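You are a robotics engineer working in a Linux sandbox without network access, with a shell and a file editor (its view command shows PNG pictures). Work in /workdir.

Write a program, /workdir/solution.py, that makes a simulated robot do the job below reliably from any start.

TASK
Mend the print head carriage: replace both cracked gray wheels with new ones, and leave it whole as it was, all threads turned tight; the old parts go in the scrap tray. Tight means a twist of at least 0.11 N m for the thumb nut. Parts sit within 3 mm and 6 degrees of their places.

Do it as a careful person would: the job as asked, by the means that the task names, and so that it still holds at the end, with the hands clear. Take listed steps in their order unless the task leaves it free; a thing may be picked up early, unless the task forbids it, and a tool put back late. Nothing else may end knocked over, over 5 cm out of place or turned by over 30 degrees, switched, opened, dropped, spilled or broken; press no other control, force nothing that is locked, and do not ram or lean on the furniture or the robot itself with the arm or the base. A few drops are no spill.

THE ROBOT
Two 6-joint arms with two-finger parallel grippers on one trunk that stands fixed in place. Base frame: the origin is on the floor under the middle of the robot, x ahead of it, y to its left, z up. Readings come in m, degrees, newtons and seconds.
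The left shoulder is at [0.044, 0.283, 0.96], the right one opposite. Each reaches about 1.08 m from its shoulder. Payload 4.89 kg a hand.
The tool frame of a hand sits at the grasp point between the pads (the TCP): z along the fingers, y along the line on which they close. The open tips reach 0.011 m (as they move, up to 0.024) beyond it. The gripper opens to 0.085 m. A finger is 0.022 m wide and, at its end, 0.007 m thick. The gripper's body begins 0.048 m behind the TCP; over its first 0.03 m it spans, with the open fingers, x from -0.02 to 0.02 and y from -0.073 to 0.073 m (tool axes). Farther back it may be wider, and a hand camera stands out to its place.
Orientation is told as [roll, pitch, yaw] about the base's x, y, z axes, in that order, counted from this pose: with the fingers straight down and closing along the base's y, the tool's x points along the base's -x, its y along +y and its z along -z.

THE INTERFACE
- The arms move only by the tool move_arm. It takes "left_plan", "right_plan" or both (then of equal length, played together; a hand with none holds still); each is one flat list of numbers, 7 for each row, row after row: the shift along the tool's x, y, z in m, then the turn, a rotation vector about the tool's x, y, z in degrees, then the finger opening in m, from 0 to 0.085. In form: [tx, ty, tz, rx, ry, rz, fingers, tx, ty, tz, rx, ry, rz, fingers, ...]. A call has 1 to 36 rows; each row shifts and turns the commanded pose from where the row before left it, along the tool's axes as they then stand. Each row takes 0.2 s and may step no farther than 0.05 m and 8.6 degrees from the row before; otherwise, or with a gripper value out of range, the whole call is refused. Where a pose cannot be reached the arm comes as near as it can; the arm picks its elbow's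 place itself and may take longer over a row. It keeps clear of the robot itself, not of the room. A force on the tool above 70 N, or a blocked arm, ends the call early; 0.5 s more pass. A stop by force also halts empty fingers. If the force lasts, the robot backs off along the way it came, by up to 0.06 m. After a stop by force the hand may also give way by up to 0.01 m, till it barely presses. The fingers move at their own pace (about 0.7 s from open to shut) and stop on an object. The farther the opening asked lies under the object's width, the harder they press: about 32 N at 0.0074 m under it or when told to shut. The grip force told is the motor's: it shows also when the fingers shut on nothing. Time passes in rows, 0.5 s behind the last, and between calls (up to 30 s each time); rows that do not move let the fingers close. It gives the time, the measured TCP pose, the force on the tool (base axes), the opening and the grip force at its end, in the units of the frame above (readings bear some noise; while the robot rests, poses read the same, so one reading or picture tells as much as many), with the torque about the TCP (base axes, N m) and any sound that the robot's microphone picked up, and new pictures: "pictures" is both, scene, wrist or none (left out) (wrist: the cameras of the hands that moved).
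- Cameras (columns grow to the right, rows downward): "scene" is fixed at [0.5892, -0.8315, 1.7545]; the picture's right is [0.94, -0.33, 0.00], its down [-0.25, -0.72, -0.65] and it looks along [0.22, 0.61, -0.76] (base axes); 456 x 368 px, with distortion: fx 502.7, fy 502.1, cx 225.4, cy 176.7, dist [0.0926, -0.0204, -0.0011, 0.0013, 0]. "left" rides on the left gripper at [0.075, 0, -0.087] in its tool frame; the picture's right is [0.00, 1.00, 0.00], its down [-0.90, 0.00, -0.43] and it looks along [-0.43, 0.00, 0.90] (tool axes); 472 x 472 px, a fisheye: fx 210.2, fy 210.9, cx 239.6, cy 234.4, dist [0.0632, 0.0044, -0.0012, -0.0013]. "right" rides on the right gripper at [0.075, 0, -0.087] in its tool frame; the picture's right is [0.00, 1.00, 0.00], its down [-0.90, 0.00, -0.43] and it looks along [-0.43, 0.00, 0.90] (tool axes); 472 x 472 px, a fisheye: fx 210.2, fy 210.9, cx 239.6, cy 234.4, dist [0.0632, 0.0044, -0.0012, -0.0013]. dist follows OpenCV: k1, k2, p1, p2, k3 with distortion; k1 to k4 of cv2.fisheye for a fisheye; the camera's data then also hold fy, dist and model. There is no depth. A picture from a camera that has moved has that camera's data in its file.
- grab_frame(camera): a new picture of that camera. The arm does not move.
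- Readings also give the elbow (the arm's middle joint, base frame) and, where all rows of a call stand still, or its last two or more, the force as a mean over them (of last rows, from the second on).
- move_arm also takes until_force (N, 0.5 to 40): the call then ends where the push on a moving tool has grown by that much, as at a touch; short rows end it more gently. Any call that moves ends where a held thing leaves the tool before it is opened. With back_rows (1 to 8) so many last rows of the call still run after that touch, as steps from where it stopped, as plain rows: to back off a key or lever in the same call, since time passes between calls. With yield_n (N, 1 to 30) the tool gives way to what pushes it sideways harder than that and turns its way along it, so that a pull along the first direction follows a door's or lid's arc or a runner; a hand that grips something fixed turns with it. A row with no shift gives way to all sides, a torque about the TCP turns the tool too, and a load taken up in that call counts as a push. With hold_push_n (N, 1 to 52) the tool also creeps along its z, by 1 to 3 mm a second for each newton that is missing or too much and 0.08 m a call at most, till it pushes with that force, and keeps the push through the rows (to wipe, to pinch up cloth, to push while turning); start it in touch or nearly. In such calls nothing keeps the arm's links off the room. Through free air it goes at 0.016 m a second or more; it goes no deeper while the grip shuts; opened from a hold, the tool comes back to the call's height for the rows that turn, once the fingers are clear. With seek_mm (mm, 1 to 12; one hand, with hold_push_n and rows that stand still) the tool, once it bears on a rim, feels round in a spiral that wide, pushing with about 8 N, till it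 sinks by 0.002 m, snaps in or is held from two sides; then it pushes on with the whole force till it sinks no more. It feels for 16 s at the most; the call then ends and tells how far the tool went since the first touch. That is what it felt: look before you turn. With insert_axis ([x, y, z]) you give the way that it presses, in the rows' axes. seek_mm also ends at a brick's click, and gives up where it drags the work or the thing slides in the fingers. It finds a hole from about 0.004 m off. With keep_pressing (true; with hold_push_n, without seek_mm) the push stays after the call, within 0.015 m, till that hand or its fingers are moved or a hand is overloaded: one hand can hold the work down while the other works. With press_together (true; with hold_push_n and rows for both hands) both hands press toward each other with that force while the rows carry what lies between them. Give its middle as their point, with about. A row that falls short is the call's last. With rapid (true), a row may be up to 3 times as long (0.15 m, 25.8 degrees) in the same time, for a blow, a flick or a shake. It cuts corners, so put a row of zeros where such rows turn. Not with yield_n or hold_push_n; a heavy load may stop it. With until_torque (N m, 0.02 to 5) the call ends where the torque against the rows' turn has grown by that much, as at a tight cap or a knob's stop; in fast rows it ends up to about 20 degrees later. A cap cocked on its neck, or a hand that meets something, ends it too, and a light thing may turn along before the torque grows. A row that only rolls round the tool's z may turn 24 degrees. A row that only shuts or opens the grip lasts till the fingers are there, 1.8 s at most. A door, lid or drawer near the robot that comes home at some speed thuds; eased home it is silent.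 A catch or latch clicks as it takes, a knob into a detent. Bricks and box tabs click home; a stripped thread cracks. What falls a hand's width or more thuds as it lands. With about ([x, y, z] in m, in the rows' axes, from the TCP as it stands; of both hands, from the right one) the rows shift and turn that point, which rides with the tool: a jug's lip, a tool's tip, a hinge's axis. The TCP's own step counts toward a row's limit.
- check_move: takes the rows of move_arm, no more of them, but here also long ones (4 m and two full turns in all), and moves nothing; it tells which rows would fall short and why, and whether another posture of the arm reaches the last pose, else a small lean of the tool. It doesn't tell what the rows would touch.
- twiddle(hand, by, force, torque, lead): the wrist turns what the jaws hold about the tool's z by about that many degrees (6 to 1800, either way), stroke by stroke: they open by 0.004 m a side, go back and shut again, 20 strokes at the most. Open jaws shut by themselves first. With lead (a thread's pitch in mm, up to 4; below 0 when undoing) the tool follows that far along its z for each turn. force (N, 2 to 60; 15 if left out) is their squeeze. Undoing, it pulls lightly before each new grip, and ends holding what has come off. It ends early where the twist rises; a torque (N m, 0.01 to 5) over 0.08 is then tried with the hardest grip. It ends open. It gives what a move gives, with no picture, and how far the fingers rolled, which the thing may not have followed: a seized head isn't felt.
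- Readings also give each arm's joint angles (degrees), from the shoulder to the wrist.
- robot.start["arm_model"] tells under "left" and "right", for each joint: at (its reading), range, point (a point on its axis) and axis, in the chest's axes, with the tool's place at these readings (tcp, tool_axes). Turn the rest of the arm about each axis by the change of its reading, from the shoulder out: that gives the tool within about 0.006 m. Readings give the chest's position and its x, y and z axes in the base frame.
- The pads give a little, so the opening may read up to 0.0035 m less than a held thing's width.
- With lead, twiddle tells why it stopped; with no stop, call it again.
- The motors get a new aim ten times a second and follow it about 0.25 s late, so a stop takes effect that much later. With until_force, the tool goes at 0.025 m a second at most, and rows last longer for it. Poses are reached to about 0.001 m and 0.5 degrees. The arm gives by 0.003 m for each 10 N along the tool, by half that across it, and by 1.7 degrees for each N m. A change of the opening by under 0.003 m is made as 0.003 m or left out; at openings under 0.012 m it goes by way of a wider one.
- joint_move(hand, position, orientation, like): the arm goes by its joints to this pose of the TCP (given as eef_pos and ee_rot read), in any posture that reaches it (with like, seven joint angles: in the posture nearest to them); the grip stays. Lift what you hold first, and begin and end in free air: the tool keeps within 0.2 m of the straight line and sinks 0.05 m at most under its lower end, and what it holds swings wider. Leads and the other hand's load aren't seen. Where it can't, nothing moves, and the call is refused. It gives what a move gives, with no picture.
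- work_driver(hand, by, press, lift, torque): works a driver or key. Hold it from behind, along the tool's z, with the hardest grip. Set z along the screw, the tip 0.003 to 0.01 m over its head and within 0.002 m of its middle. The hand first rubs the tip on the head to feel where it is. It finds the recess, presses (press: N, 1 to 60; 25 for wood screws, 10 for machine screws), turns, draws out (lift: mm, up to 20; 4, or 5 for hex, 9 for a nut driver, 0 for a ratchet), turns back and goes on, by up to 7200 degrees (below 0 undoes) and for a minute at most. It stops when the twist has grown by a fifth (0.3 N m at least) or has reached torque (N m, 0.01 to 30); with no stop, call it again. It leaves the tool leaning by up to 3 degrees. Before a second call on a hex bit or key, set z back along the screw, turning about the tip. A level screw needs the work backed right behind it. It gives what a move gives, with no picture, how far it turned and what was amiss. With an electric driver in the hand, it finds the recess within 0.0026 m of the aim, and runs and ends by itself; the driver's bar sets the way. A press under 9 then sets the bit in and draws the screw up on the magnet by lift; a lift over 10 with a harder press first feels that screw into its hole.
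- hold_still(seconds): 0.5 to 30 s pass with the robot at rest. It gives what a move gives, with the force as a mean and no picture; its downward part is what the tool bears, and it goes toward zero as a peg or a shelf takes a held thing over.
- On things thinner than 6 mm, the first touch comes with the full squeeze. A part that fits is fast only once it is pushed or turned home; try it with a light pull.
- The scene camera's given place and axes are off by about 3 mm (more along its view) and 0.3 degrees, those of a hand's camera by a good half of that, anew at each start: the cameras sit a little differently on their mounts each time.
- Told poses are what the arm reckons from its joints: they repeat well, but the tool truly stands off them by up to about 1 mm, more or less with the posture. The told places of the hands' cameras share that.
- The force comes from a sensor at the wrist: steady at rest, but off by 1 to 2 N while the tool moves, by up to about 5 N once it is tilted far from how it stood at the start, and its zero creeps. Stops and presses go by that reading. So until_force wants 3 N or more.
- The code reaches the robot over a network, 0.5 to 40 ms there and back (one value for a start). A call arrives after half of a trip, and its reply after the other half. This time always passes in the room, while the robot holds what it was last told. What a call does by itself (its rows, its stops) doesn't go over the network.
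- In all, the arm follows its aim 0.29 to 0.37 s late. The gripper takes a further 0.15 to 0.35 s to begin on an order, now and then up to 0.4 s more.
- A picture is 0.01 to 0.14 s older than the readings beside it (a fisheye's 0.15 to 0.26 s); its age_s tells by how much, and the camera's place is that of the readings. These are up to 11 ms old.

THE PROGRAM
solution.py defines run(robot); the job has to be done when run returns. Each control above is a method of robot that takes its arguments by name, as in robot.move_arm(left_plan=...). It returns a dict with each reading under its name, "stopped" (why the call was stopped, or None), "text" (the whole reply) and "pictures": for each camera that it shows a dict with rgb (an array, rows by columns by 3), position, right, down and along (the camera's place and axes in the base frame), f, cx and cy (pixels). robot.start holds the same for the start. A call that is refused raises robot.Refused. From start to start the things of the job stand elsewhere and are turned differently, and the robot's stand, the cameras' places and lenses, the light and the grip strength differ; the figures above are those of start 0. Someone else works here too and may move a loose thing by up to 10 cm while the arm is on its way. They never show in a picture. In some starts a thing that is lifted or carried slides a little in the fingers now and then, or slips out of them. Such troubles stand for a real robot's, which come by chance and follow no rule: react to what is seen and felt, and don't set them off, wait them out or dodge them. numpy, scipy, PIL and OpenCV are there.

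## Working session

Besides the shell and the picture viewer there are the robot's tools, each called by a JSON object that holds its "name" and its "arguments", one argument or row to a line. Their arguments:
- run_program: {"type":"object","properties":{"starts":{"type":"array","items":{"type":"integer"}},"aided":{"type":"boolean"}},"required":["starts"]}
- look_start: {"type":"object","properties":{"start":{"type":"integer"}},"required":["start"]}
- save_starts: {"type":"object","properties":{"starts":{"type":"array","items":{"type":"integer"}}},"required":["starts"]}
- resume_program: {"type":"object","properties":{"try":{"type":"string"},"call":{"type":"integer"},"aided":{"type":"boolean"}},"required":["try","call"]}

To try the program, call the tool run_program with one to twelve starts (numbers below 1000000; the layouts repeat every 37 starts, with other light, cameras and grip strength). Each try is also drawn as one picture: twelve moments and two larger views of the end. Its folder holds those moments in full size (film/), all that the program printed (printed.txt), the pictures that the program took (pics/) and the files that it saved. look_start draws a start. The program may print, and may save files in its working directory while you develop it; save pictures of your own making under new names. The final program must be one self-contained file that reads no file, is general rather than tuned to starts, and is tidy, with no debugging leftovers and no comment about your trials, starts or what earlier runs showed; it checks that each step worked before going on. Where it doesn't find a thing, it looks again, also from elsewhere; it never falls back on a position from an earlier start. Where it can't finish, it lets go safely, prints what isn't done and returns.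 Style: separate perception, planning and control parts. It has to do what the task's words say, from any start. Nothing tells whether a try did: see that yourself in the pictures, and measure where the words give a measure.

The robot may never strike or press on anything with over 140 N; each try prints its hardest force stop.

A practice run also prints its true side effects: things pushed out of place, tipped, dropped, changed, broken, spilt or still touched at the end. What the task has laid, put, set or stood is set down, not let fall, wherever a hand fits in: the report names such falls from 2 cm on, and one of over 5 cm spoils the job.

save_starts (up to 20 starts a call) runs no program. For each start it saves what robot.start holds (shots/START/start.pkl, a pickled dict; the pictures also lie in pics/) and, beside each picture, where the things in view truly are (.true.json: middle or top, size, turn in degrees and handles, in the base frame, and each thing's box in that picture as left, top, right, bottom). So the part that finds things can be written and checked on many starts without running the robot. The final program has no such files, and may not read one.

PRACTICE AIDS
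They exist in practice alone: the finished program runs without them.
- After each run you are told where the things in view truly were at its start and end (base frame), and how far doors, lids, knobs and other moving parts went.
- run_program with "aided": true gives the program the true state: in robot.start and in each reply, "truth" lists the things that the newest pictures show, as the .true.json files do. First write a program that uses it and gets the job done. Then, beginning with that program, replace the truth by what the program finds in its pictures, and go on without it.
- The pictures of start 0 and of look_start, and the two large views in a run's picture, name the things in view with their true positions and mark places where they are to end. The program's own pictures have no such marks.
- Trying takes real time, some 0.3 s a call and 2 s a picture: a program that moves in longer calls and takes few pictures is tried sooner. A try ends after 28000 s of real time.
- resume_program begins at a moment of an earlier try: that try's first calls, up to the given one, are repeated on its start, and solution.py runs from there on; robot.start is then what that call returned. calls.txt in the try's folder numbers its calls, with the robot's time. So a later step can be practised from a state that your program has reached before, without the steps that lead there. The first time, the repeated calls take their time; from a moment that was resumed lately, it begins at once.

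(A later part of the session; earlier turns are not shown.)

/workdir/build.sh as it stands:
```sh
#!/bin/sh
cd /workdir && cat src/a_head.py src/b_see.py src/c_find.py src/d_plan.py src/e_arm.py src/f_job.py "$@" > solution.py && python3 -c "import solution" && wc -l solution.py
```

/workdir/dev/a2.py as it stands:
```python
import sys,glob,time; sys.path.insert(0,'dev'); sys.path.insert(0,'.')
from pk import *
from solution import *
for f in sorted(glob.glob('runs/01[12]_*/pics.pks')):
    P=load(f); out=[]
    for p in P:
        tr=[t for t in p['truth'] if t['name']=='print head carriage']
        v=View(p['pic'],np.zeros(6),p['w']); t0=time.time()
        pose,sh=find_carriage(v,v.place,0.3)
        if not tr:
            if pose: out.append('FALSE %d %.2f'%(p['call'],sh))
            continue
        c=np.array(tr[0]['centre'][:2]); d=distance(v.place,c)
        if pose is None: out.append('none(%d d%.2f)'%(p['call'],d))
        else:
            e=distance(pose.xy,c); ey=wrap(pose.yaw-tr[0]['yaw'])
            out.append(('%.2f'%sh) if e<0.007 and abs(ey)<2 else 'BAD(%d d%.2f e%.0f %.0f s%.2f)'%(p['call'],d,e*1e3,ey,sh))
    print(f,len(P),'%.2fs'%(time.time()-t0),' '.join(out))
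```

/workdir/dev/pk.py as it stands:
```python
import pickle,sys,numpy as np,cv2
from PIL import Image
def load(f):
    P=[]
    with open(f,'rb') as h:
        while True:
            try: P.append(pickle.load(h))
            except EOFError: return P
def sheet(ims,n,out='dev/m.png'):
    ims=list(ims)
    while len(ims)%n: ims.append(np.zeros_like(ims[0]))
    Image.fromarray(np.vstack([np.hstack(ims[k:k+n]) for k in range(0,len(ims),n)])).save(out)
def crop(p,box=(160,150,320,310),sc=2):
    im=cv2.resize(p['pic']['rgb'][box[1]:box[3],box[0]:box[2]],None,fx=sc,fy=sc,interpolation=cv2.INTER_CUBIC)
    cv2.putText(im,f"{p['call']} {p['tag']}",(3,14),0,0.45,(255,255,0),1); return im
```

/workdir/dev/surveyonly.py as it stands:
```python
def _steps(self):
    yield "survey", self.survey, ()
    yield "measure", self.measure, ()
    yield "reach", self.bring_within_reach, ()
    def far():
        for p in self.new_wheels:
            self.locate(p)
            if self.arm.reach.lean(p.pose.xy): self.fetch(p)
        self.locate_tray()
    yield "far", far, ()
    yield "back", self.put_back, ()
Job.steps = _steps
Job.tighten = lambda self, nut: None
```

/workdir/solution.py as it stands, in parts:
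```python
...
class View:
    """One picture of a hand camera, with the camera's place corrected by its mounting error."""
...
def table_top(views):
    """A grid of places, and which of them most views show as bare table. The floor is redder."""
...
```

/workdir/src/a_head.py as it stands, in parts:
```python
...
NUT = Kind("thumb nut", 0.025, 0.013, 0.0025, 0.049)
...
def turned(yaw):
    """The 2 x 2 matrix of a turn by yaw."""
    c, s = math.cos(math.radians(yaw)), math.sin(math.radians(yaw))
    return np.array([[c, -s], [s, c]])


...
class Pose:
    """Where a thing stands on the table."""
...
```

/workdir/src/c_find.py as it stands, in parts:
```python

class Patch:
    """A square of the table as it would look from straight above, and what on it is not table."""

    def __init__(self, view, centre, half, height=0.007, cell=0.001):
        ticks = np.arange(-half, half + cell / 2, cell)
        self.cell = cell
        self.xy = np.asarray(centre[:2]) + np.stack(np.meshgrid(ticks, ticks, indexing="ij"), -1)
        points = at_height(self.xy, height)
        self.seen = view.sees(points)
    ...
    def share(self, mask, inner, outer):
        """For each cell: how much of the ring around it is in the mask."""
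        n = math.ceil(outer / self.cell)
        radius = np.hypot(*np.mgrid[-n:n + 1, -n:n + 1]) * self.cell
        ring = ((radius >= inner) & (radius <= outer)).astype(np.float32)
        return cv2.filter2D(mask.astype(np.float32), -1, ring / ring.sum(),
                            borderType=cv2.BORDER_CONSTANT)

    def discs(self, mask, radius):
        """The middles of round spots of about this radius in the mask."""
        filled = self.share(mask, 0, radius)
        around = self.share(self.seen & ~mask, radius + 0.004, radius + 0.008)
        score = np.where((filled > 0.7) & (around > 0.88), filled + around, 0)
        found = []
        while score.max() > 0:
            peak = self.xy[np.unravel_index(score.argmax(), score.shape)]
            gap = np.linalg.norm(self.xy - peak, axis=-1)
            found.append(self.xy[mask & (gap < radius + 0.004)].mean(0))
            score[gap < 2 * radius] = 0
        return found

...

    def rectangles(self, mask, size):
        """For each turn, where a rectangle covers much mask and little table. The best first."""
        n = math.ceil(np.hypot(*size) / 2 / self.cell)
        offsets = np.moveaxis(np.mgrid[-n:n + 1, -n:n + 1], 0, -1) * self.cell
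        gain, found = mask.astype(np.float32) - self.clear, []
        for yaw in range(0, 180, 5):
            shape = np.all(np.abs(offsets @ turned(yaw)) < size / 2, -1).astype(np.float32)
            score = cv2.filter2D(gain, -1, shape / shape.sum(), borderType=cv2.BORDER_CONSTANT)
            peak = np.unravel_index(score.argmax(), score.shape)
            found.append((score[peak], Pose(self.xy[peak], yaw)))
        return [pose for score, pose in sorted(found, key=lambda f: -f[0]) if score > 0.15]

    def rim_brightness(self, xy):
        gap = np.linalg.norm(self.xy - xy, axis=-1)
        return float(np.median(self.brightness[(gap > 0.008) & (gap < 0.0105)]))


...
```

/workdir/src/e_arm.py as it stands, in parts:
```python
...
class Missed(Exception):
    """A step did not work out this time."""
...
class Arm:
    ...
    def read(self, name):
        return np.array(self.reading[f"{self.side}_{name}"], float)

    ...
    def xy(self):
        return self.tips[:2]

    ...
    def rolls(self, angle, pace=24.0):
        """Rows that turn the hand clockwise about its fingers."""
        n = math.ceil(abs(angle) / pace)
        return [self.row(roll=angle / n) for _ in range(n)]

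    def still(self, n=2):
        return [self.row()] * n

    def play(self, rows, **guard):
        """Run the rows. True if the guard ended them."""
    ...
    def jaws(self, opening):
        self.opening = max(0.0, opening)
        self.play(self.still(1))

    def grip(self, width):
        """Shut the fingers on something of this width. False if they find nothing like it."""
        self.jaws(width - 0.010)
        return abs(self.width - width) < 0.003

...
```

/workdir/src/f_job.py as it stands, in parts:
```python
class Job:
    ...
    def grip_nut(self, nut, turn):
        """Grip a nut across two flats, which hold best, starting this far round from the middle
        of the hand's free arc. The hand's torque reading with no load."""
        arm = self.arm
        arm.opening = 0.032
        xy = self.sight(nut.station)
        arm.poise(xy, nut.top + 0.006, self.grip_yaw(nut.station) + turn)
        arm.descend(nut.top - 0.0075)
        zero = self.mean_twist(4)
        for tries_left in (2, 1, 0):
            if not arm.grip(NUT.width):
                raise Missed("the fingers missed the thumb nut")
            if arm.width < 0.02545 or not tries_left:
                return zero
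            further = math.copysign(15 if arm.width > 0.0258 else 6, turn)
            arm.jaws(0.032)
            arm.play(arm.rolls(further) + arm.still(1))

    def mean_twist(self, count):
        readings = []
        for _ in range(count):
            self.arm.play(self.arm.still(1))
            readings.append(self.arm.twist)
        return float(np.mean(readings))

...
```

View /workdir/dev/m.png

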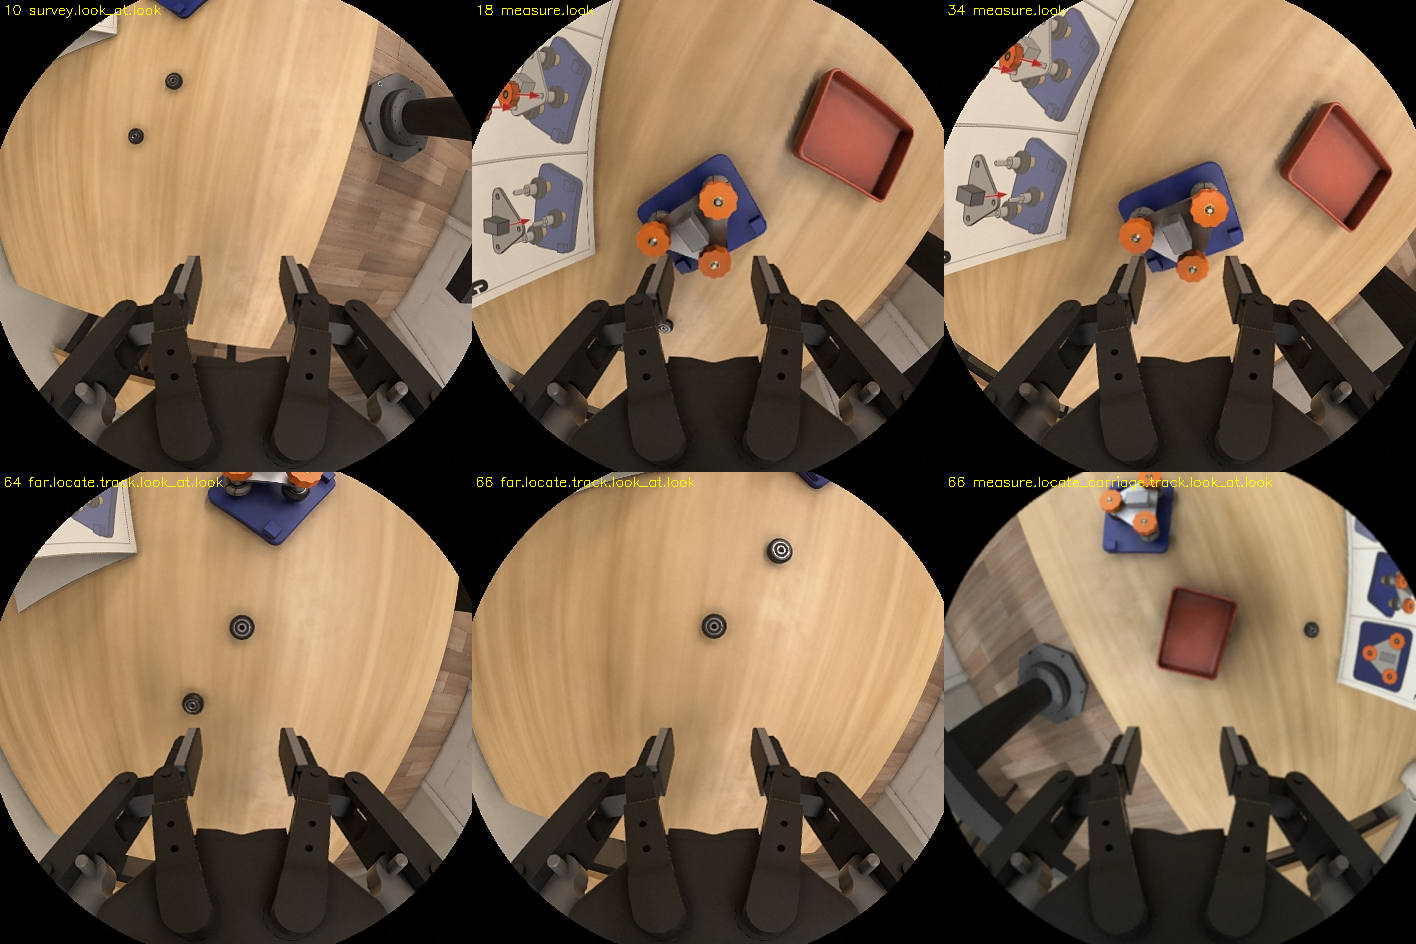

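```bash
cd /workdir; python - <<'E'
s=open('src/c_find.py').read()
old=s[s.index("    def rectangles("):s.index("    def rim_brightness")]
new='''    def rectangles(self, mask, size):
        """For each turn, the place of a rectangle full of mask with table all round. Best first."""
        n = math.ceil((np.hypot(*size) / 2 + 0.015) / self.cell)
        offsets = np.moveaxis(np.mgrid[-n:n + 1, -n:n + 1], 0, -1) * self.cell
        found = []
        for yaw in range(0, 180, 5):
            beyond = (np.abs(offsets @ turned(yaw)) - size / 2).max(-1)
            inside, around = beyond < 0, (beyond > 0.003) & (beyond < 0.01)
            score = mean_over(mask, inside) - mean_over(self.clear, inside) + mean_over(self.clear, around)
            peak = np.unravel_index(score.argmax(), score.shape)
            found.append((score[peak], Pose(self.xy[peak], yaw)))
        return [pose for score, pose in sorted(found, key=lambda f: -f[0]) if score > 0.6]

'''
s=s.replace(old,new)
old=s[s.index("        ring = ((radius >= inner)"):s.index("    def discs(")]
s=s.replace(old,"        return mean_over(mask, (radius >= inner) & (radius <= outer))\n\n")
s=s.replace('''class Patch:''','''def mean_over(mask, shape):
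    """For each cell: how much of the shape, centred on it, is in the mask."""
    return cv2.filter2D(mask.astype(np.float32), -1, shape.astype(np.float32) / shape.sum(),
                        borderType=cv2.BORDER_CONSTANT)


class Patch:''')
open('src/c_find.py','w').write(s)
s=open('src/f_job.py').read()
old=s[s.index("        for tries_left in (2, 1, 0):"):s.index("    def mean_twist")]
new='''        grips = []
        while arm.grip(NUT.width):
            grips.append((arm.width, arm.yaw))
            if arm.width < 0.02545 or len(grips) > 3 or len(grips) == 3 and grips[-1] == min(grips):
                return zero
            arm.jaws(0.032)
            further = math.copysign(10, turn) if len(grips) < 3 else arm.yaw - min(grips)[1]
            arm.play(arm.rolls(further) + arm.still(1))
        raise Missed("the fingers missed the thumb nut")

'''
s=s.replace(old,new)
open('src/f_job.py','w').write(s)
E
./build.sh; python dev/a2.py | tail -3; ./build.sh dev/trace.py dev/surveyonly.py
```

```text
1256 solution.py
runs/011_start4/pics.pks 2 0.36s none(3 d0.45) 0.74
runs/012_start20/pics.pks 50 0.37s none(3 d0.42) none(5 d0.22) none(8 d0.36) 0.59 0.80 0.76 0.81 0.70 0.79 0.77 0.69 0.73 0.65 0.68 0.76 0.77 0.76 0.69 0.76 0.82 0.65 0.79 0.78 0.76 0.68 0.76 0.80 0.69 0.78 0.63 0.80 0.74 0.70 0.81 0.77 0.76 0.68 0.75 0.68 0.58 0.62 0.70 0.67 0.76 0.77 0.69 0.77 0.80 0.68 0.81
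runs/012_start35/pics.pks 28 0.40s none(3 d0.38) 0.72 none(8 d0.43) none(10 d0.26) 0.71 0.76 0.70 0.71 0.65 0.64 0.68 0.77 0.74 0.74 0.71 0.71 0.62 0.71 0.67 0.69 0.58 BAD(64 d0.13 e2 180 s0.61) none(66 d0.23) BAD(68 d0.18 e10 90 s0.45) 0.71 0.64 0.57 0.71
1329 solution.py
```

{"name": "run_program", "arguments": {
  "starts": [20,23,10],
  "aided": true
}}

```text
start 20: the program ran to its end; ended at 95 s after 51 calls; force stops 0; side effects: none; picture: runs/013_start20/film.png
truly, at the start (base frame, m): print head carriage middle [0.832, 0.183, 0.769], turned -117.0 degrees; roller wheel middle [1.005, -0.041, 0.745], turned 133.0 degrees; aluminum spacer middle [0.862, 0.199, 0.775], turned -117.0 degrees; roller wheel middle [0.912, 0.344, 0.745], turned -169.0 degrees; roller wheel middle [0.814, 0.192, 0.764], turned -117.0 degrees; aluminum spacer middle [0.814, 0.192, 0.775], turned -117.0 degrees; front plate middle [0.832, 0.183, 0.79], turned -117.0 degrees; thumb nut middle [0.862, 0.199, 0.79], turned -117.0 degrees; thumb nut middle [0.837, 0.149, 0.79], turned -117.0 degrees; thumb nut middle [0.814, 0.192, 0.79], turned -117.0 degrees; cracked gray wheel middle [0.862, 0.199, 0.764], turned -117.0 degrees; scrap tray inside top [0.841, 0.008, 0.744], turned 55.0 degrees
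truly, at the end (base frame, m): print head carriage middle [0.832, 0.183, 0.769], turned -117.0 degrees; roller wheel middle [0.781, -0.084, 0.745], turned 135.0 degrees; aluminum spacer middle [0.862, 0.199, 0.775], turned -117.0 degrees; roller wheel middle [0.912, 0.344, 0.745], turned -169.0 degrees; roller wheel middle [0.814, 0.192, 0.764], turned -117.0 degrees; aluminum spacer middle [0.814, 0.192, 0.775], turned -117.0 degrees; front plate middle [0.832, 0.183, 0.79], turned -117.0 degrees; thumb nut middle [0.862, 0.199, 0.79], turned -117.0 degrees; thumb nut middle [0.837, 0.149, 0.79], turned -117.0 degrees; thumb nut middle [0.814, 0.192, 0.79], turned -117.0 degrees; cracked gray wheel middle [0.862, 0.199, 0.764], turned -117.0 degrees; cracked gray wheel middle [0.837, 0.149, 0.764], turned -117.0 degrees; scrap tray inside top [0.841, 0.008, 0.744], turned 55.0 degrees
[51] The carriage is mended.

start 23: the program ran to its end; ended at 98 s after 56 calls; force stops 0; side effects: none; picture: runs/013_start23/film.png
truly, at the start (base frame, m): print head carriage middle [0.855, 0.17, 0.769], turned -72.0 degrees; brass spacer middle [0.866, 0.203, 0.754], turned -72.0 degrees; roller wheel middle [0.964, 0.39, 0.745], turned 169.0 degrees; aluminum spacer middle [0.866, 0.203, 0.775], turned -72.0 degrees; roller wheel middle [0.977, 0.162, 0.745], turned 77.0 degrees; brass spacer middle [0.835, 0.164, 0.754], turned -72.0 degrees; roller wheel middle [0.835, 0.164, 0.764], turned -72.0 degrees; aluminum spacer middle [0.835, 0.164, 0.775], turned -72.0 degrees; front plate middle [0.855, 0.17, 0.79], turned -72.0 degrees; thumb nut middle [0.866, 0.203, 0.79], turned -72.0 degrees; thumb nut middle [0.882, 0.15, 0.79], turned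 -72.0 degrees; thumb nut middle [0.835, 0.164, 0.79], turned -72.0 degrees; cracked gray wheel middle [0.866, 0.203, 0.764], turned -72.0 degrees; scrap tray inside top [0.94, -0.14, 0.744], turned -90.0 degrees
truly, at the end (base frame, m): print head carriage middle [0.855, 0.17, 0.769], turned -72.0 degrees; brass spacer middle [0.866, 0.203, 0.754], turned -72.0 degrees; roller wheel middle [0.896, 0.279, 0.745], turned 162.0 degrees; aluminum spacer middle [0.866, 0.203, 0.775], turned -72.0 degrees; roller wheel middle [0.838, 0.05, 0.745], turned 69.0 degrees; brass spacer middle [0.835, 0.164, 0.754], turned -72.0 degrees; roller wheel middle [0.835, 0.164, 0.764], turned -72.0 degrees; aluminum spacer middle [0.835, 0.164, 0.775], turned -72.0 degrees; front plate middle [0.855, 0.17, 0.79], turned -72.0 degrees; thumb nut middle [0.866, 0.203, 0.79], turned -72.0 degrees; thumb nut middle [0.882, 0.15, 0.79], turned -72.0 degrees; thumb nut middle [0.835, 0.164, 0.79], turned -72.0 degrees; cracked gray wheel middle [0.866, 0.203, 0.764], turned -72.0 degrees; cracked gray wheel middle [0.882, 0.15, 0.764], turned -72.0 degrees; scrap tray inside top [0.94, -0.14, 0.744], turned -90.0 degrees
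[56] The carriage is mended.

start 10: the program ran to its end; ended at 73 s after 45 calls; force stops 0; side effects: none; picture: runs/013_start10/film.png
truly, at the start (base frame, m): print head carriage middle [0.823, 0.07, 0.769], turned -69.0 degrees; brass spacer middle [0.831, 0.104, 0.754], turned -69.0 degrees; roller wheel middle [0.976, 0.252, 0.745], turned 88.0 degrees; aluminum spacer middle [0.831, 0.104, 0.775], turned -69.0 degrees; roller wheel middle [0.872, 0.211, 0.745], turned 157.0 degrees; brass spacer middle [0.804, 0.063, 0.754], turned -69.0 degrees; roller wheel middle [0.804, 0.063, 0.764], turned -69.0 degrees; aluminum spacer middle [0.804, 0.063, 0.775], turned -69.0 degrees; front plate middle [0.823, 0.07, 0.79], turned -69.0 degrees; thumb nut middle [0.831, 0.104, 0.79], turned -69.0 degrees; thumb nut middle [0.851, 0.051, 0.79], turned -69.0 degrees; thumb nut middle [0.804, 0.063, 0.79], turned -69.0 degrees; cracked gray wheel middle [0.831, 0.104, 0.764], turned -69.0 degrees; cracked gray wheel middle [0.851, 0.051, 0.764], turned -69.0 degrees; scrap tray inside top [0.89, -0.19, 0.744], turned -90.0 degrees; scrap tray middle [0.89, -0.19, 0.751], turned -90.0 degrees
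truly, at the end (base frame, m): print head carriage middle [0.823, 0.07, 0.769], turned -69.0 degrees; brass spacer middle [0.831, 0.104, 0.754], turned -69.0 degrees; roller wheel middle [0.802, 0.19, 0.745], turned 83.0 degrees; aluminum spacer middle [0.831, 0.104, 0.775], turned -69.0 degrees; roller wheel middle [0.872, 0.211, 0.745], turned 157.0 degrees; brass spacer middle [0.804, 0.063, 0.754], turned -69.0 degrees; roller wheel middle [0.804, 0.063, 0.764], turned -69.0 degrees; aluminum spacer middle [0.804, 0.063, 0.775], turned -69.0 degrees; front plate middle [0.823, 0.07, 0.79], turned -69.0 degrees; thumb nut middle [0.831, 0.104, 0.79], turned -69.0 degrees; thumb nut middle [0.851, 0.051, 0.79], turned -69.0 degrees; thumb nut middle [0.804, 0.063, 0.79], turned -69.0 degrees; cracked gray wheel middle [0.831, 0.104, 0.764], turned -69.0 degrees; cracked gray wheel middle [0.851, 0.051, 0.764], turned -69.0 degrees; scrap tray inside top [0.89, -0.19, 0.744], turned -90.0 degrees
[45] The carriage is mended.
```

```bash
cd /workdir; ./build.sh; cat > dev/a3.py <<'E'
import sys,glob,time; sys.path.insert(0,'dev'); sys.path.insert(0,'.')
from pk import *
from solution import *
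ims=[]
for f in sys.argv[1:]:
    P=[p for p in load(f+'/pics.pks') if p['tag'].startswith('survey')][:5]
    V=[View(p['pic'],np.zeros(6),p['w']) for p in P]
    g,b=table_top(V)
    acc=0;n=0
    for v in V:
        pa=Patch(v,(0.8,0.15),0.65,0.0,0.005); acc=acc+pa.rgb*pa.seen[...,None]; n=n+pa.seen
    im=(acc/np.maximum(n,1)[...,None]).clip(0,255).astype(np.uint8)
    e=b^ndimage.binary_erosion(b); im[e]=[0,255,0]
    im=im[60:200][::-1,::-1]
    ims.append(cv2.resize(np.ascontiguousarray(im),None,fx=2,fy=2,interpolation=cv2.INTER_NEAREST))
sheet(ims,2)
E
python dev/a3.py runs/013_* runs/012_start35; ./build.sh dev/trace.py
```

```text
1256 solution.py
1316 solution.py
```

View /workdir/dev/m.png

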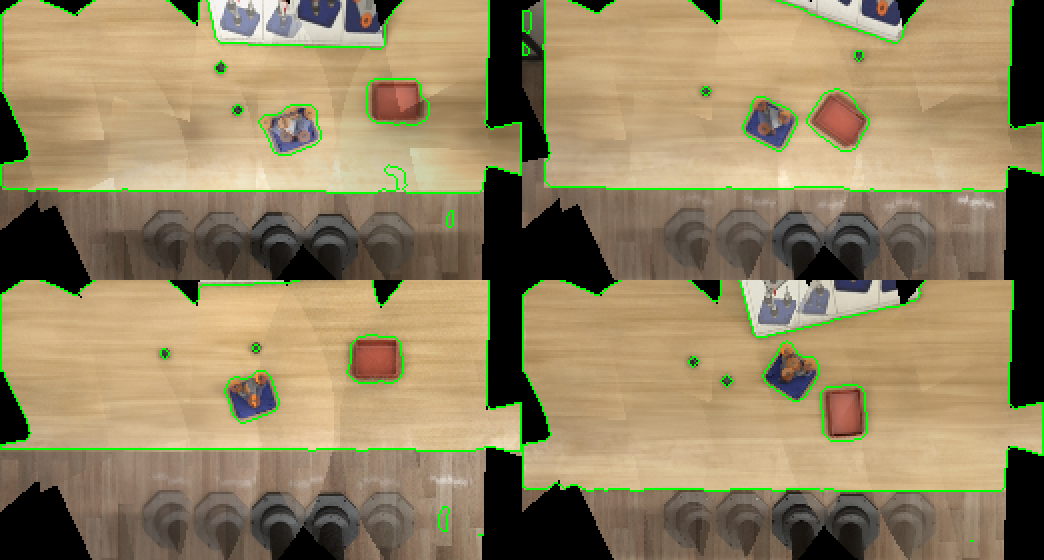

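{"name": "run_program", "arguments": {
  "starts": [0,4,10,11,18,20,23,27],
  "aided": true
}}

```text
start 0: the program ran to its end; ended at 521 s after 295 calls; force stops 0; side effects: none; picture: runs/014_start0/film.png
truly, at the start (base frame, m): print head carriage middle [0.835, -0.085, 0.769], turned -93.0 degrees; roller wheel middle [0.754, 0.113, 0.745], turned -133.0 degrees; roller wheel middle [0.866, 0.218, 0.745], turned 111.0 degrees; roller wheel middle [0.815, -0.084, 0.764], turned -93.0 degrees; front plate middle [0.835, -0.085, 0.79], turned -93.0 degrees; thumb nut middle [0.857, -0.058, 0.79], turned -93.0 degrees; thumb nut middle [0.854, -0.114, 0.79], turned -93.0 degrees; thumb nut middle [0.815, -0.084, 0.79], turned -93.0 degrees; cracked gray wheel middle [0.857, -0.058, 0.764], turned -93.0 degrees; cracked gray wheel middle [0.854, -0.114, 0.764], turned -93.0 degrees; scrap tray inside top [0.84, -0.24, 0.744], turned -90.0 degrees; scrap tray middle [0.84, -0.24, 0.751], turned -90.0 degrees
truly, at the end (base frame, m): print head carriage middle [0.949, -0.27, 0.769], turned -91.0 degrees; roller wheel middle [0.754, 0.113, 0.745], turned -133.0 degrees; aluminum spacer middle [0.97, -0.243, 0.775], turned -85.0 degrees; roller wheel middle [0.866, 0.218, 0.745], turned 111.0 degrees; brass spacer middle [0.929, -0.27, 0.754], turned -93.0 degrees; roller wheel middle [0.929, -0.27, 0.764], turned -93.0 degrees; aluminum spacer middle [0.929, -0.27, 0.775], turned -91.0 degrees; front plate middle [0.949, -0.27, 0.79], turned -91.0 degrees; thumb nut middle [0.735, -0.143, 0.746], turned 115.0 degrees; thumb nut middle [0.797, 0.028, 0.746], turned 162.0 degrees; thumb nut middle [0.929, -0.27, 0.795],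 turned -121.0 degrees; cracked gray wheel middle [0.97, -0.243, 0.764], turned -92.0 degrees; cracked gray wheel middle [0.969, -0.299, 0.764], turned -92.0 degrees; scrap tray inside top [0.846, -0.241, 0.744], turned -90.0 degrees
[154] Trying again: the thumb nut takes the carriage with it
[266] Trying again: something is in the way of the hand
[270] Trying again: something is in the way of the hand
[274] Trying again: something is in the way of the hand
[278] Trying again: something is in the way of the hand
[282] Trying again: something is in the way of the hand
[286] Trying again: something is in the way of the hand
[295] Not done: take off a thumb nut; take off a front plate; take off a spacer; take off a spacer; put a cracked wheel in the scrap tray; put a cracked wheel in the scrap tray; put on a new wheel; put on a new wheel; put on a spacer; put on a spacer; put on a front plate; screw on a thumb nut; screw on a thumb nut; screw on a thumb nut; tighten a thumb nut; tighten a thumb nut; tighten a thumb nut; set the carriage back in its place

start 4: the program ran to its end; ended at 443 s after 279 calls; force stops 0; side effects: none; picture: runs/014_start4/film.png
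truly, at the start (base frame, m): print head carriage middle [0.899, 0.201, 0.769], turned -97.0 degrees; roller wheel middle [0.762, 0.275, 0.745], turned 50.0 degrees; roller wheel middle [0.82, 0.294, 0.745], turned -155.0 degrees; roller wheel middle [0.878, 0.204, 0.764], turned -97.0 degrees; front plate middle [0.898, 0.201, 0.79], turned -97.0 degrees; thumb nut middle [0.922, 0.227, 0.79], turned -97.0 degrees; thumb nut middle [0.915, 0.171, 0.79], turned -97.0 degrees; thumb nut middle [0.878, 0.204, 0.79], turned -97.0 degrees; cracked gray wheel middle [0.922, 0.227, 0.764], turned -97.0 degrees; scrap tray inside top [0.755, 0.168, 0.744], turned 114.0 degrees; scrap tray middle [0.755, 0.168, 0.751], turned 114.0 degrees
truly, at the end (base frame, m): print head carriage middle [0.942, 0.219, 0.769], turned 20.0 degrees; roller wheel middle [0.762, 0.275, 0.745], turned 50.0 degrees; roller wheel middle [0.82, 0.294, 0.745], turned -155.0 degrees; front plate middle [0.942, 0.219, 0.79], turned 20.0 degrees; thumb nut middle [0.881, 0.395, 0.746], turned 74.0 degrees; thumb nut middle [0.935, 0.374, 0.746], turned 114.0 degrees; thumb nut middle [0.949, 0.2, 0.79], turned 20.0 degrees; cracked gray wheel middle [0.909, 0.229, 0.764], turned 20.0 degrees; cracked gray wheel middle [0.961, 0.248, 0.764], turned 20.0 degrees; scrap tray inside top [0.755, 0.168, 0.744], turned 114.0 degrees
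[267] Trying again: the carriage stands too far out
[269] Trying again: the carriage stands too far out
[271] Trying again: the carriage stands too far out
[273] Trying again: the carriage stands too far out
[275] Trying again: the carriage stands too far out
[277] Trying again: the carriage stands too far out
[279] Not done: take off a thumb nut; take off a front plate; take off a spacer; take off a spacer; put a cracked wheel in the scrap tray; put a cracked wheel in the scrap tray; put on a new wheel; put on a new wheel; put on a spacer; put on a spacer; put on a front plate; screw on a thumb nut; screw on a thumb nut; screw on a thumb nut; tighten a thumb nut; tighten a thumb nut; tighten a thumb nut; set the carriage back in its place

start 10: the program ran to its end; ended at 1822 s after 1123 calls; force stops 0; side effects: none; picture: runs/014_start10/film.png
truly, at the start (base frame, m): print head carriage middle [0.823, 0.07, 0.769], turned -69.0 degrees; brass spacer middle [0.831, 0.104, 0.754], turned -69.0 degrees; roller wheel middle [0.976, 0.252, 0.745], turned 88.0 degrees; aluminum spacer middle [0.831, 0.104, 0.775], turned -69.0 degrees; roller wheel middle [0.872, 0.211, 0.745], turned 157.0 degrees; brass spacer middle [0.804, 0.063, 0.754], turned -69.0 degrees; roller wheel middle [0.804, 0.063, 0.764], turned -69.0 degrees; aluminum spacer middle [0.804, 0.063, 0.775], turned -69.0 degrees; front plate middle [0.823, 0.07, 0.79], turned -69.0 degrees; thumb nut middle [0.831, 0.104, 0.79], turned -69.0 degrees; thumb nut middle [0.851, 0.051, 0.79], turned -69.0 degrees; thumb nut middle [0.804, 0.063, 0.79], turned -69.0 degrees; cracked gray wheel middle [0.831, 0.104, 0.764], turned -69.0 degrees; cracked gray wheel middle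 [0.851, 0.051, 0.764], turned -69.0 degrees; scrap tray inside top [0.89, -0.19, 0.744], turned -90.0 degrees; scrap tray middle [0.89, -0.19, 0.751], turned -90.0 degrees
truly, at the end (base frame, m): print head carriage middle [0.823, 0.067, 0.769], turned -85.0 degrees; brass spacer middle [0.84, 0.097, 0.754], turned -85.0 degrees; roller wheel middle [0.84, 0.097, 0.764], turned -55.0 degrees; aluminum spacer middle [0.84, 0.097, 0.775], turned -123.0 degrees; brass spacer middle [0.845, 0.041, 0.754], turned -87.0 degrees; roller wheel middle [0.845, 0.041, 0.764], turned 48.0 degrees; brass spacer middle [0.802, 0.066, 0.754], turned -85.0 degrees; roller wheel middle [0.802, 0.066, 0.764], turned -85.0 degrees; aluminum spacer middle [0.802, 0.066, 0.775], turned -86.0 degrees; front plate middle [0.822, 0.067, 0.79], turned -85.0 degrees; thumb nut middle [0.84, 0.097, 0.79], turned 90.0 degrees; thumb nut middle [0.845, 0.041, 0.79], turned -109.0 degrees; thumb nut middle [0.802, 0.065, 0.79], turned 2.0 degrees; cracked gray wheel middle [0.88, -0.193, 0.749], turned -16.0 degrees; cracked gray wheel middle [0.907, -0.19, 0.749], turned -44.0 degrees; scrap tray inside top [0.89, -0.19, 0.744], turned -90.0 degrees
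[871] Trying again: the carriage is not in its place
[919] Trying again: the carriage is not in its place
[968] Trying again: the carriage is not in its place
[1017] Trying again: the carriage is not in its place
[1066] Trying again: the carriage is not in its place
[1121] Trying again: the carriage is not in its place
[1123] Not done: set the carriage back in its place

start 11: the program ran to its end; ended at 983 s after 550 calls; force stops 0; side effects: none; picture: runs/014_start11/film.png
truly, at the start (base frame, m): print head carriage middle [0.711, -0.089, 0.769], turned -162.0 degrees; brass spacer middle [0.744, -0.099, 0.754], turned -162.0 degrees; roller wheel middle [0.766, 0.161, 0.745], turned -126.0 degrees; aluminum spacer middle [0.744, -0.099, 0.775], turned -162.0 degrees; brass spacer middle [0.691, -0.116, 0.754], turned -162.0 degrees; roller wheel middle [0.869, 0.051, 0.745], turned -24.0 degrees; aluminum spacer middle [0.691, -0.116, 0.775], turned -162.0 degrees; brass spacer middle [0.705, -0.069, 0.754], turned -162.0 degrees; roller wheel middle [0.705, -0.069, 0.764], turned -162.0 degrees; front plate middle [0.711, -0.088, 0.79], turned -162.0 degrees; thumb nut middle [0.744, -0.099, 0.79], turned -162.0 degrees; thumb nut middle [0.691, -0.116, 0.79], turned -162.0 degrees; thumb nut middle [0.705, -0.069, 0.79], turned -162.0 degrees; cracked gray wheel middle [0.744, -0.099, 0.764], turned -162.0 degrees; cracked gray wheel middle [0.691, -0.116, 0.764], turned -162.0 degrees; scrap tray inside top [0.79, -0.24, 0.744], turned -90.0 degrees
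truly, at the end (base frame, m): print head carriage middle [0.904, -0.096, 0.769], turned 176.0 degrees; brass spacer middle [0.931, -0.118, 0.754], turned 177.0 degrees; roller wheel middle [0.931, -0.118, 0.764], turned 139.0 degrees; aluminum spacer middle [0.931, -0.118, 0.775], turned 138.0 degrees; brass spacer middle [0.875, -0.115, 0.754], turned 179.0 degrees; roller wheel middle [0.875, -0.115, 0.764], turned -89.0 degrees; aluminum spacer middle [0.875, -0.115, 0.775], turned 125.0 degrees; brass spacer middle [0.905, -0.076, 0.754], turned 175.0 degrees; roller wheel middle [0.905, -0.076, 0.764], turned 175.0 degrees; aluminum spacer middle [0.906, -0.076, 0.775], turned 177.0 degrees; front plate middle [0.905, -0.096, 0.79], turned 176.0 degrees; thumb nut middle [0.839, -0.065, 0.746], turned 26.0 degrees; thumb nut middle [0.875, -0.115, 0.795], turned 177.0 degrees; thumb nut middle [0.7, -0.2, 0.746], turned 8.0 degrees; cracked gray wheel middle [0.779, -0.24, 0.749], turned -161.0 degrees; cracked gray wheel middle [0.807, -0.24, 0.749], turned 170.0 degrees
[190] Trying again: stopped in row 2 (right hand): the held thing left the tool; the commanded pose is now the measured one
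[521] Trying again: the thumb nut does not go down on its stud
[525] Trying again: something is in the way of the hand
[529] Trying again: something is in the way of the hand
[533] Trying again: something is in the way of the hand
[537] Trying again: something is in the way of the hand
[541] Trying again: something is in the way of the hand
[550] Not done: screw on a thumb nut; screw on a thumb nut; screw on a thumb nut; tighten a thumb nut; tighten a thumb nut; tighten a thumb nut; set the carriage back in its place

start 18: the program ran to its end; ended at 1571 s after 905 calls; force stops 0; side effects: none; picture: runs/014_start18/film.png
truly, at the start (base frame, m): print head carriage middle [0.861, 0.169, 0.769], turned -93.0 degrees; roller wheel middle [0.761, 0.346, 0.745], turned 102.0 degrees; roller wheel middle [0.968, 0.211, 0.745], turned 102.0 degrees; roller wheel middle [0.84, 0.17, 0.764], turned -93.0 degrees; front plate middle [0.861, 0.169, 0.79], turned -93.0 degrees; thumb nut middle [0.882, 0.196, 0.79], turned -93.0 degrees; thumb nut middle [0.879, 0.14, 0.79], turned -93.0 degrees; thumb nut middle [0.84, 0.17, 0.79], turned -93.0 degrees; cracked gray wheel middle [0.882, 0.196, 0.764], turned -93.0 degrees; cracked gray wheel middle [0.879, 0.14, 0.764], turned -93.0 degrees; scrap tray inside top [0.89, -0.09, 0.744], turned -90.0 degrees; scrap tray middle [0.89, -0.09, 0.751], turned -90.0 degrees
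truly, at the end (base frame, m): print head carriage middle [0.861, 0.165, 0.769], turned -107.0 degrees; roller wheel middle [0.872, 0.132, 0.764], turned -40.0 degrees; roller wheel middle [0.888, 0.186, 0.764], turned -60.0 degrees; roller wheel middle [0.841, 0.171, 0.764], turned -106.0 degrees; front plate middle [0.86, 0.165, 0.79], turned -107.0 degrees; thumb nut middle [0.888, 0.186, 0.79], turned -95.0 degrees; thumb nut middle [0.871, 0.132, 0.79], turned -137.0 degrees; thumb nut middle [0.841, 0.171, 0.79], turned -60.0 degrees; cracked gray wheel middle [0.879, -0.092, 0.749], turned -14.0 degrees; cracked gray wheel middle [0.905, -0.085, 0.749], turned 152.0 degrees; scrap tray inside top [0.89, -0.09, 0.744], turned -90.0 degrees
[375] Trying again: the fingers missed the new wheel
[805] Trying again: the carriage is not in its place
[857] Trying again: the carriage is not in its place
[905] The carriage is mended.

start 20: the program ran to its end; ended at 2008 s after 1088 calls; force stops 0; side effects: none; picture: runs/014_start20/film.png
truly, at the start (base frame, m): print head carriage middle [0.832, 0.183, 0.769], turned -117.0 degrees; roller wheel middle [1.005, -0.041, 0.745], turned 133.0 degrees; aluminum spacer middle [0.862, 0.199, 0.775], turned -117.0 degrees; roller wheel middle [0.912, 0.344, 0.745], turned -169.0 degrees; roller wheel middle [0.814, 0.192, 0.764], turned -117.0 degrees; aluminum spacer middle [0.814, 0.192, 0.775], turned -117.0 degrees; front plate middle [0.832, 0.183, 0.79], turned -117.0 degrees; thumb nut middle [0.862, 0.199, 0.79], turned -117.0 degrees; thumb nut middle [0.837, 0.149, 0.79], turned -117.0 degrees; thumb nut middle [0.814, 0.192, 0.79], turned -117.0 degrees; cracked gray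 wheel middle [0.862, 0.199, 0.764], turned -117.0 degrees; scrap tray inside top [0.841, 0.008, 0.744], turned 55.0 degrees
truly, at the end (base frame, m): print head carriage middle [0.913, 0.216, 0.769], turned -177.0 degrees; roller wheel middle [0.887, 0.194, 0.764], turned 135.0 degrees; roller wheel middle [0.942, 0.197, 0.764], turned 131.0 degrees; roller wheel middle [0.912, 0.236, 0.764], turned -176.0 degrees; aluminum spacer middle [0.913, 0.236, 0.775], turned -178.0 degrees; front plate middle [0.914, 0.216, 0.79], turned -177.0 degrees; thumb nut middle [0.942, 0.197, 0.79], turned -129.0 degrees; thumb nut middle [0.887, 0.194, 0.79], turned -60.0 degrees; thumb nut middle [0.912, 0.236, 0.79], turned -167.0 degrees; cracked gray wheel middle [0.83, 0.013, 0.749], turned 177.0 degrees; cracked gray wheel middle [0.857, 0.004, 0.749], turned -49.0 degrees; scrap tray inside top [0.841, 0.008, 0.744], turned 55.0 degrees
[87] Trying again: the thumb nut takes the carriage with it
[206] Trying again: the thumb nut takes the carriage with it
[310] Trying again: the thumb nut takes the carriage with it
[663] Trying again: the thumb nut does not run down
[690] Trying again: the thumb nut does not run down
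[761] Trying again: the thumb nut takes the carriage with it
[854] Trying again: the thumb nut does not run down
[874] Trying again: the thumb nut does not run down
[934] Trying again: the thumb nut takes the carriage with it
[962] Trying again: the thumb nut does not run down
[1076] Trying again: the carriage stands too far out
[1078] Trying again: the carriage stands too far out
[1080] Trying again: the carriage stands too far out
[1082] Trying again: the carriage stands too far out
[1084] Trying again: the carriage stands too far out
[1086] Trying again: the carriage stands too far out
[1088] Not done: tighten a thumb nut; tighten a thumb nut; set the carriage back in its place

start 23: the program ran to its end; ended at 783 s after 562 calls; force stops 0; side effects: none; picture: runs/014_start23/film.png
truly, at the start (base frame, m): print head carriage middle [0.855, 0.17, 0.769], turned -72.0 degrees; brass spacer middle [0.866, 0.203, 0.754], turned -72.0 degrees; roller wheel middle [0.964, 0.39, 0.745], turned 169.0 degrees; aluminum spacer middle [0.866, 0.203, 0.775], turned -72.0 degrees; roller wheel middle [0.977, 0.162, 0.745], turned 77.0 degrees; brass spacer middle [0.835, 0.164, 0.754], turned -72.0 degrees; roller wheel middle [0.835, 0.164, 0.764], turned -72.0 degrees; aluminum spacer middle [0.835, 0.164, 0.775], turned -72.0 degrees; front plate middle [0.855, 0.17, 0.79], turned -72.0 degrees; thumb nut middle [0.866, 0.203, 0.79], turned -72.0 degrees; thumb nut middle [0.882, 0.15, 0.79], turned -72.0 degrees; thumb nut middle [0.835, 0.164, 0.79], turned -72.0 degrees; cracked gray wheel middle [0.866, 0.203, 0.764], turned -72.0 degrees; scrap tray inside top [0.94, -0.14, 0.744], turned -90.0 degrees
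truly, at the end (base frame, m): print head carriage middle [0.812, 0.097, 0.769], turned 23.0 degrees; brass spacer middle [0.779, 0.105, 0.754], turned 21.0 degrees; roller wheel middle [0.964, 0.39, 0.745], turned 169.0 degrees; aluminum spacer middle [0.779, 0.105, 0.775], turned 22.0 degrees; brass spacer middle [0.83, 0.126, 0.754], turned 23.0 degrees; roller wheel middle [0.983, 0.174, 0.745], turned 56.0 degrees; aluminum spacer middle [0.831, 0.126, 0.775], turned 23.0 degrees; roller wheel middle [0.82, 0.078, 0.764], turned 22.0 degrees; front plate middle [0.813, 0.097, 0.79], turned 23.0 degrees; thumb nut middle [0.779, 0.105, 0.79], turned 23.0 degrees; thumb nut middle [0.83, 0.127, 0.795], turned -155.0 degrees; thumb nut middle [0.82, 0.079, 0.79], turned 23.0 degrees; cracked gray wheel middle [0.779, 0.105, 0.764], turned 21.0 degrees; cracked gray wheel middle [0.83, 0.126, 0.764], turned 23.0 degrees; scrap tray inside top [0.94, -0.14, 0.744], turned -90.0 degrees
[73] Trying again: the thumb nut does not come up
[116] Trying again: the thumb nut does not come up
[213] Trying again: the thumb nut does not come loose
[346] Trying again: the thumb nut does not come loose
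[454] Trying again: the thumb nut does not come loose
[558] Trying again: the thumb nut does not come loose
[562] Not done: take off a thumb nut; take off a thumb nut; take off a thumb nut; take off a front plate; take off a spacer; take off a spacer; put a cracked wheel in the scrap tray; put a cracked wheel in the scrap tray; put on a new wheel; put on a new wheel; put on a spacer; put on a spacer; put on a front plate; screw on a thumb nut; screw on a thumb nut; screw on a thumb nut; tighten a thumb nut; tighten a thumb nut; tighten a thumb nut; set the carriage back in its place

start 27: the program ran to its end; ended at 565 s after 328 calls; force stops 0; side effects: none; picture: runs/014_start27/film.png
truly, at the start (base frame, m): print head carriage middle [0.847, 0.032, 0.769], turned -7.0 degrees; roller wheel middle [0.808, 0.305, 0.745], turned 48.0 degrees; roller wheel middle [0.905, 0.257, 0.745], turned -100.0 degrees; roller wheel middle [0.845, 0.011, 0.764], turned -7.0 degrees; front plate middle [0.847, 0.032, 0.79], turned -7.0 degrees; thumb nut middle [0.821, 0.055, 0.79], turned -7.0 degrees; thumb nut middle [0.877, 0.049, 0.79], turned -7.0 degrees; thumb nut middle [0.845, 0.011, 0.79], turned -7.0 degrees; cracked gray wheel middle [0.821, 0.055, 0.764], turned -7.0 degrees; cracked gray wheel middle [0.877, 0.049, 0.764], turned -7.0 degrees; scrap tray inside top [0.94, -0.09, 0.744], turned -90.0 degrees
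truly, at the end (base frame, m): print head carriage middle [0.825, 0.018, 0.769], turned 2.0 degrees; roller wheel middle [0.808, 0.305, 0.745], turned 48.0 degrees; roller wheel middle [0.905, 0.257, 0.745], turned -100.0 degrees; brass spacer middle [0.825, -0.002, 0.754], turned 2.0 degrees; roller wheel middle [0.825, -0.002, 0.764], turned 2.0 degrees; aluminum spacer middle [0.825, -0.002, 0.775], turned 2.0 degrees; front plate middle [0.824, 0.018, 0.79], turned 2.0 degrees; thumb nut middle [0.796, 0.037, 0.79], turned 2.0 degrees; thumb nut middle [0.852, 0.04, 0.795], turned -78.0 degrees; thumb nut middle [0.825, -0.002, 0.79], turned 2.0 degrees; cracked gray wheel middle [0.796, 0.038, 0.764], turned 2.0 degrees; cracked gray wheel middle [0.852, 0.04, 0.764], turned 2.0 degrees; scrap tray inside top [0.94, -0.09, 0.744], turned -90.0 degrees
[94] Trying again: the thumb nut does not come up
[143] Trying again: the thumb nut does not come up
[189] Trying again: the thumb nut does not come up
[235] Trying again: the thumb nut does not come up
[281] Trying again: the thumb nut does not come up
[324] Trying again: the thumb nut does not come up
[328] Not done: take off a thumb nut; take off a thumb nut; take off a thumb nut; take off a front plate; take off a spacer; take off a spacer; put a cracked wheel in the scrap tray; put a cracked wheel in the scrap tray; put on a new wheel; put on a new wheel; put on a spacer; put on a spacer; put on a front plate; screw on a thumb nut; screw on a thumb nut; screw on a thumb nut; tighten a thumb nut; tighten a thumb nut; tighten a thumb nut; set the carriage back in its place
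```

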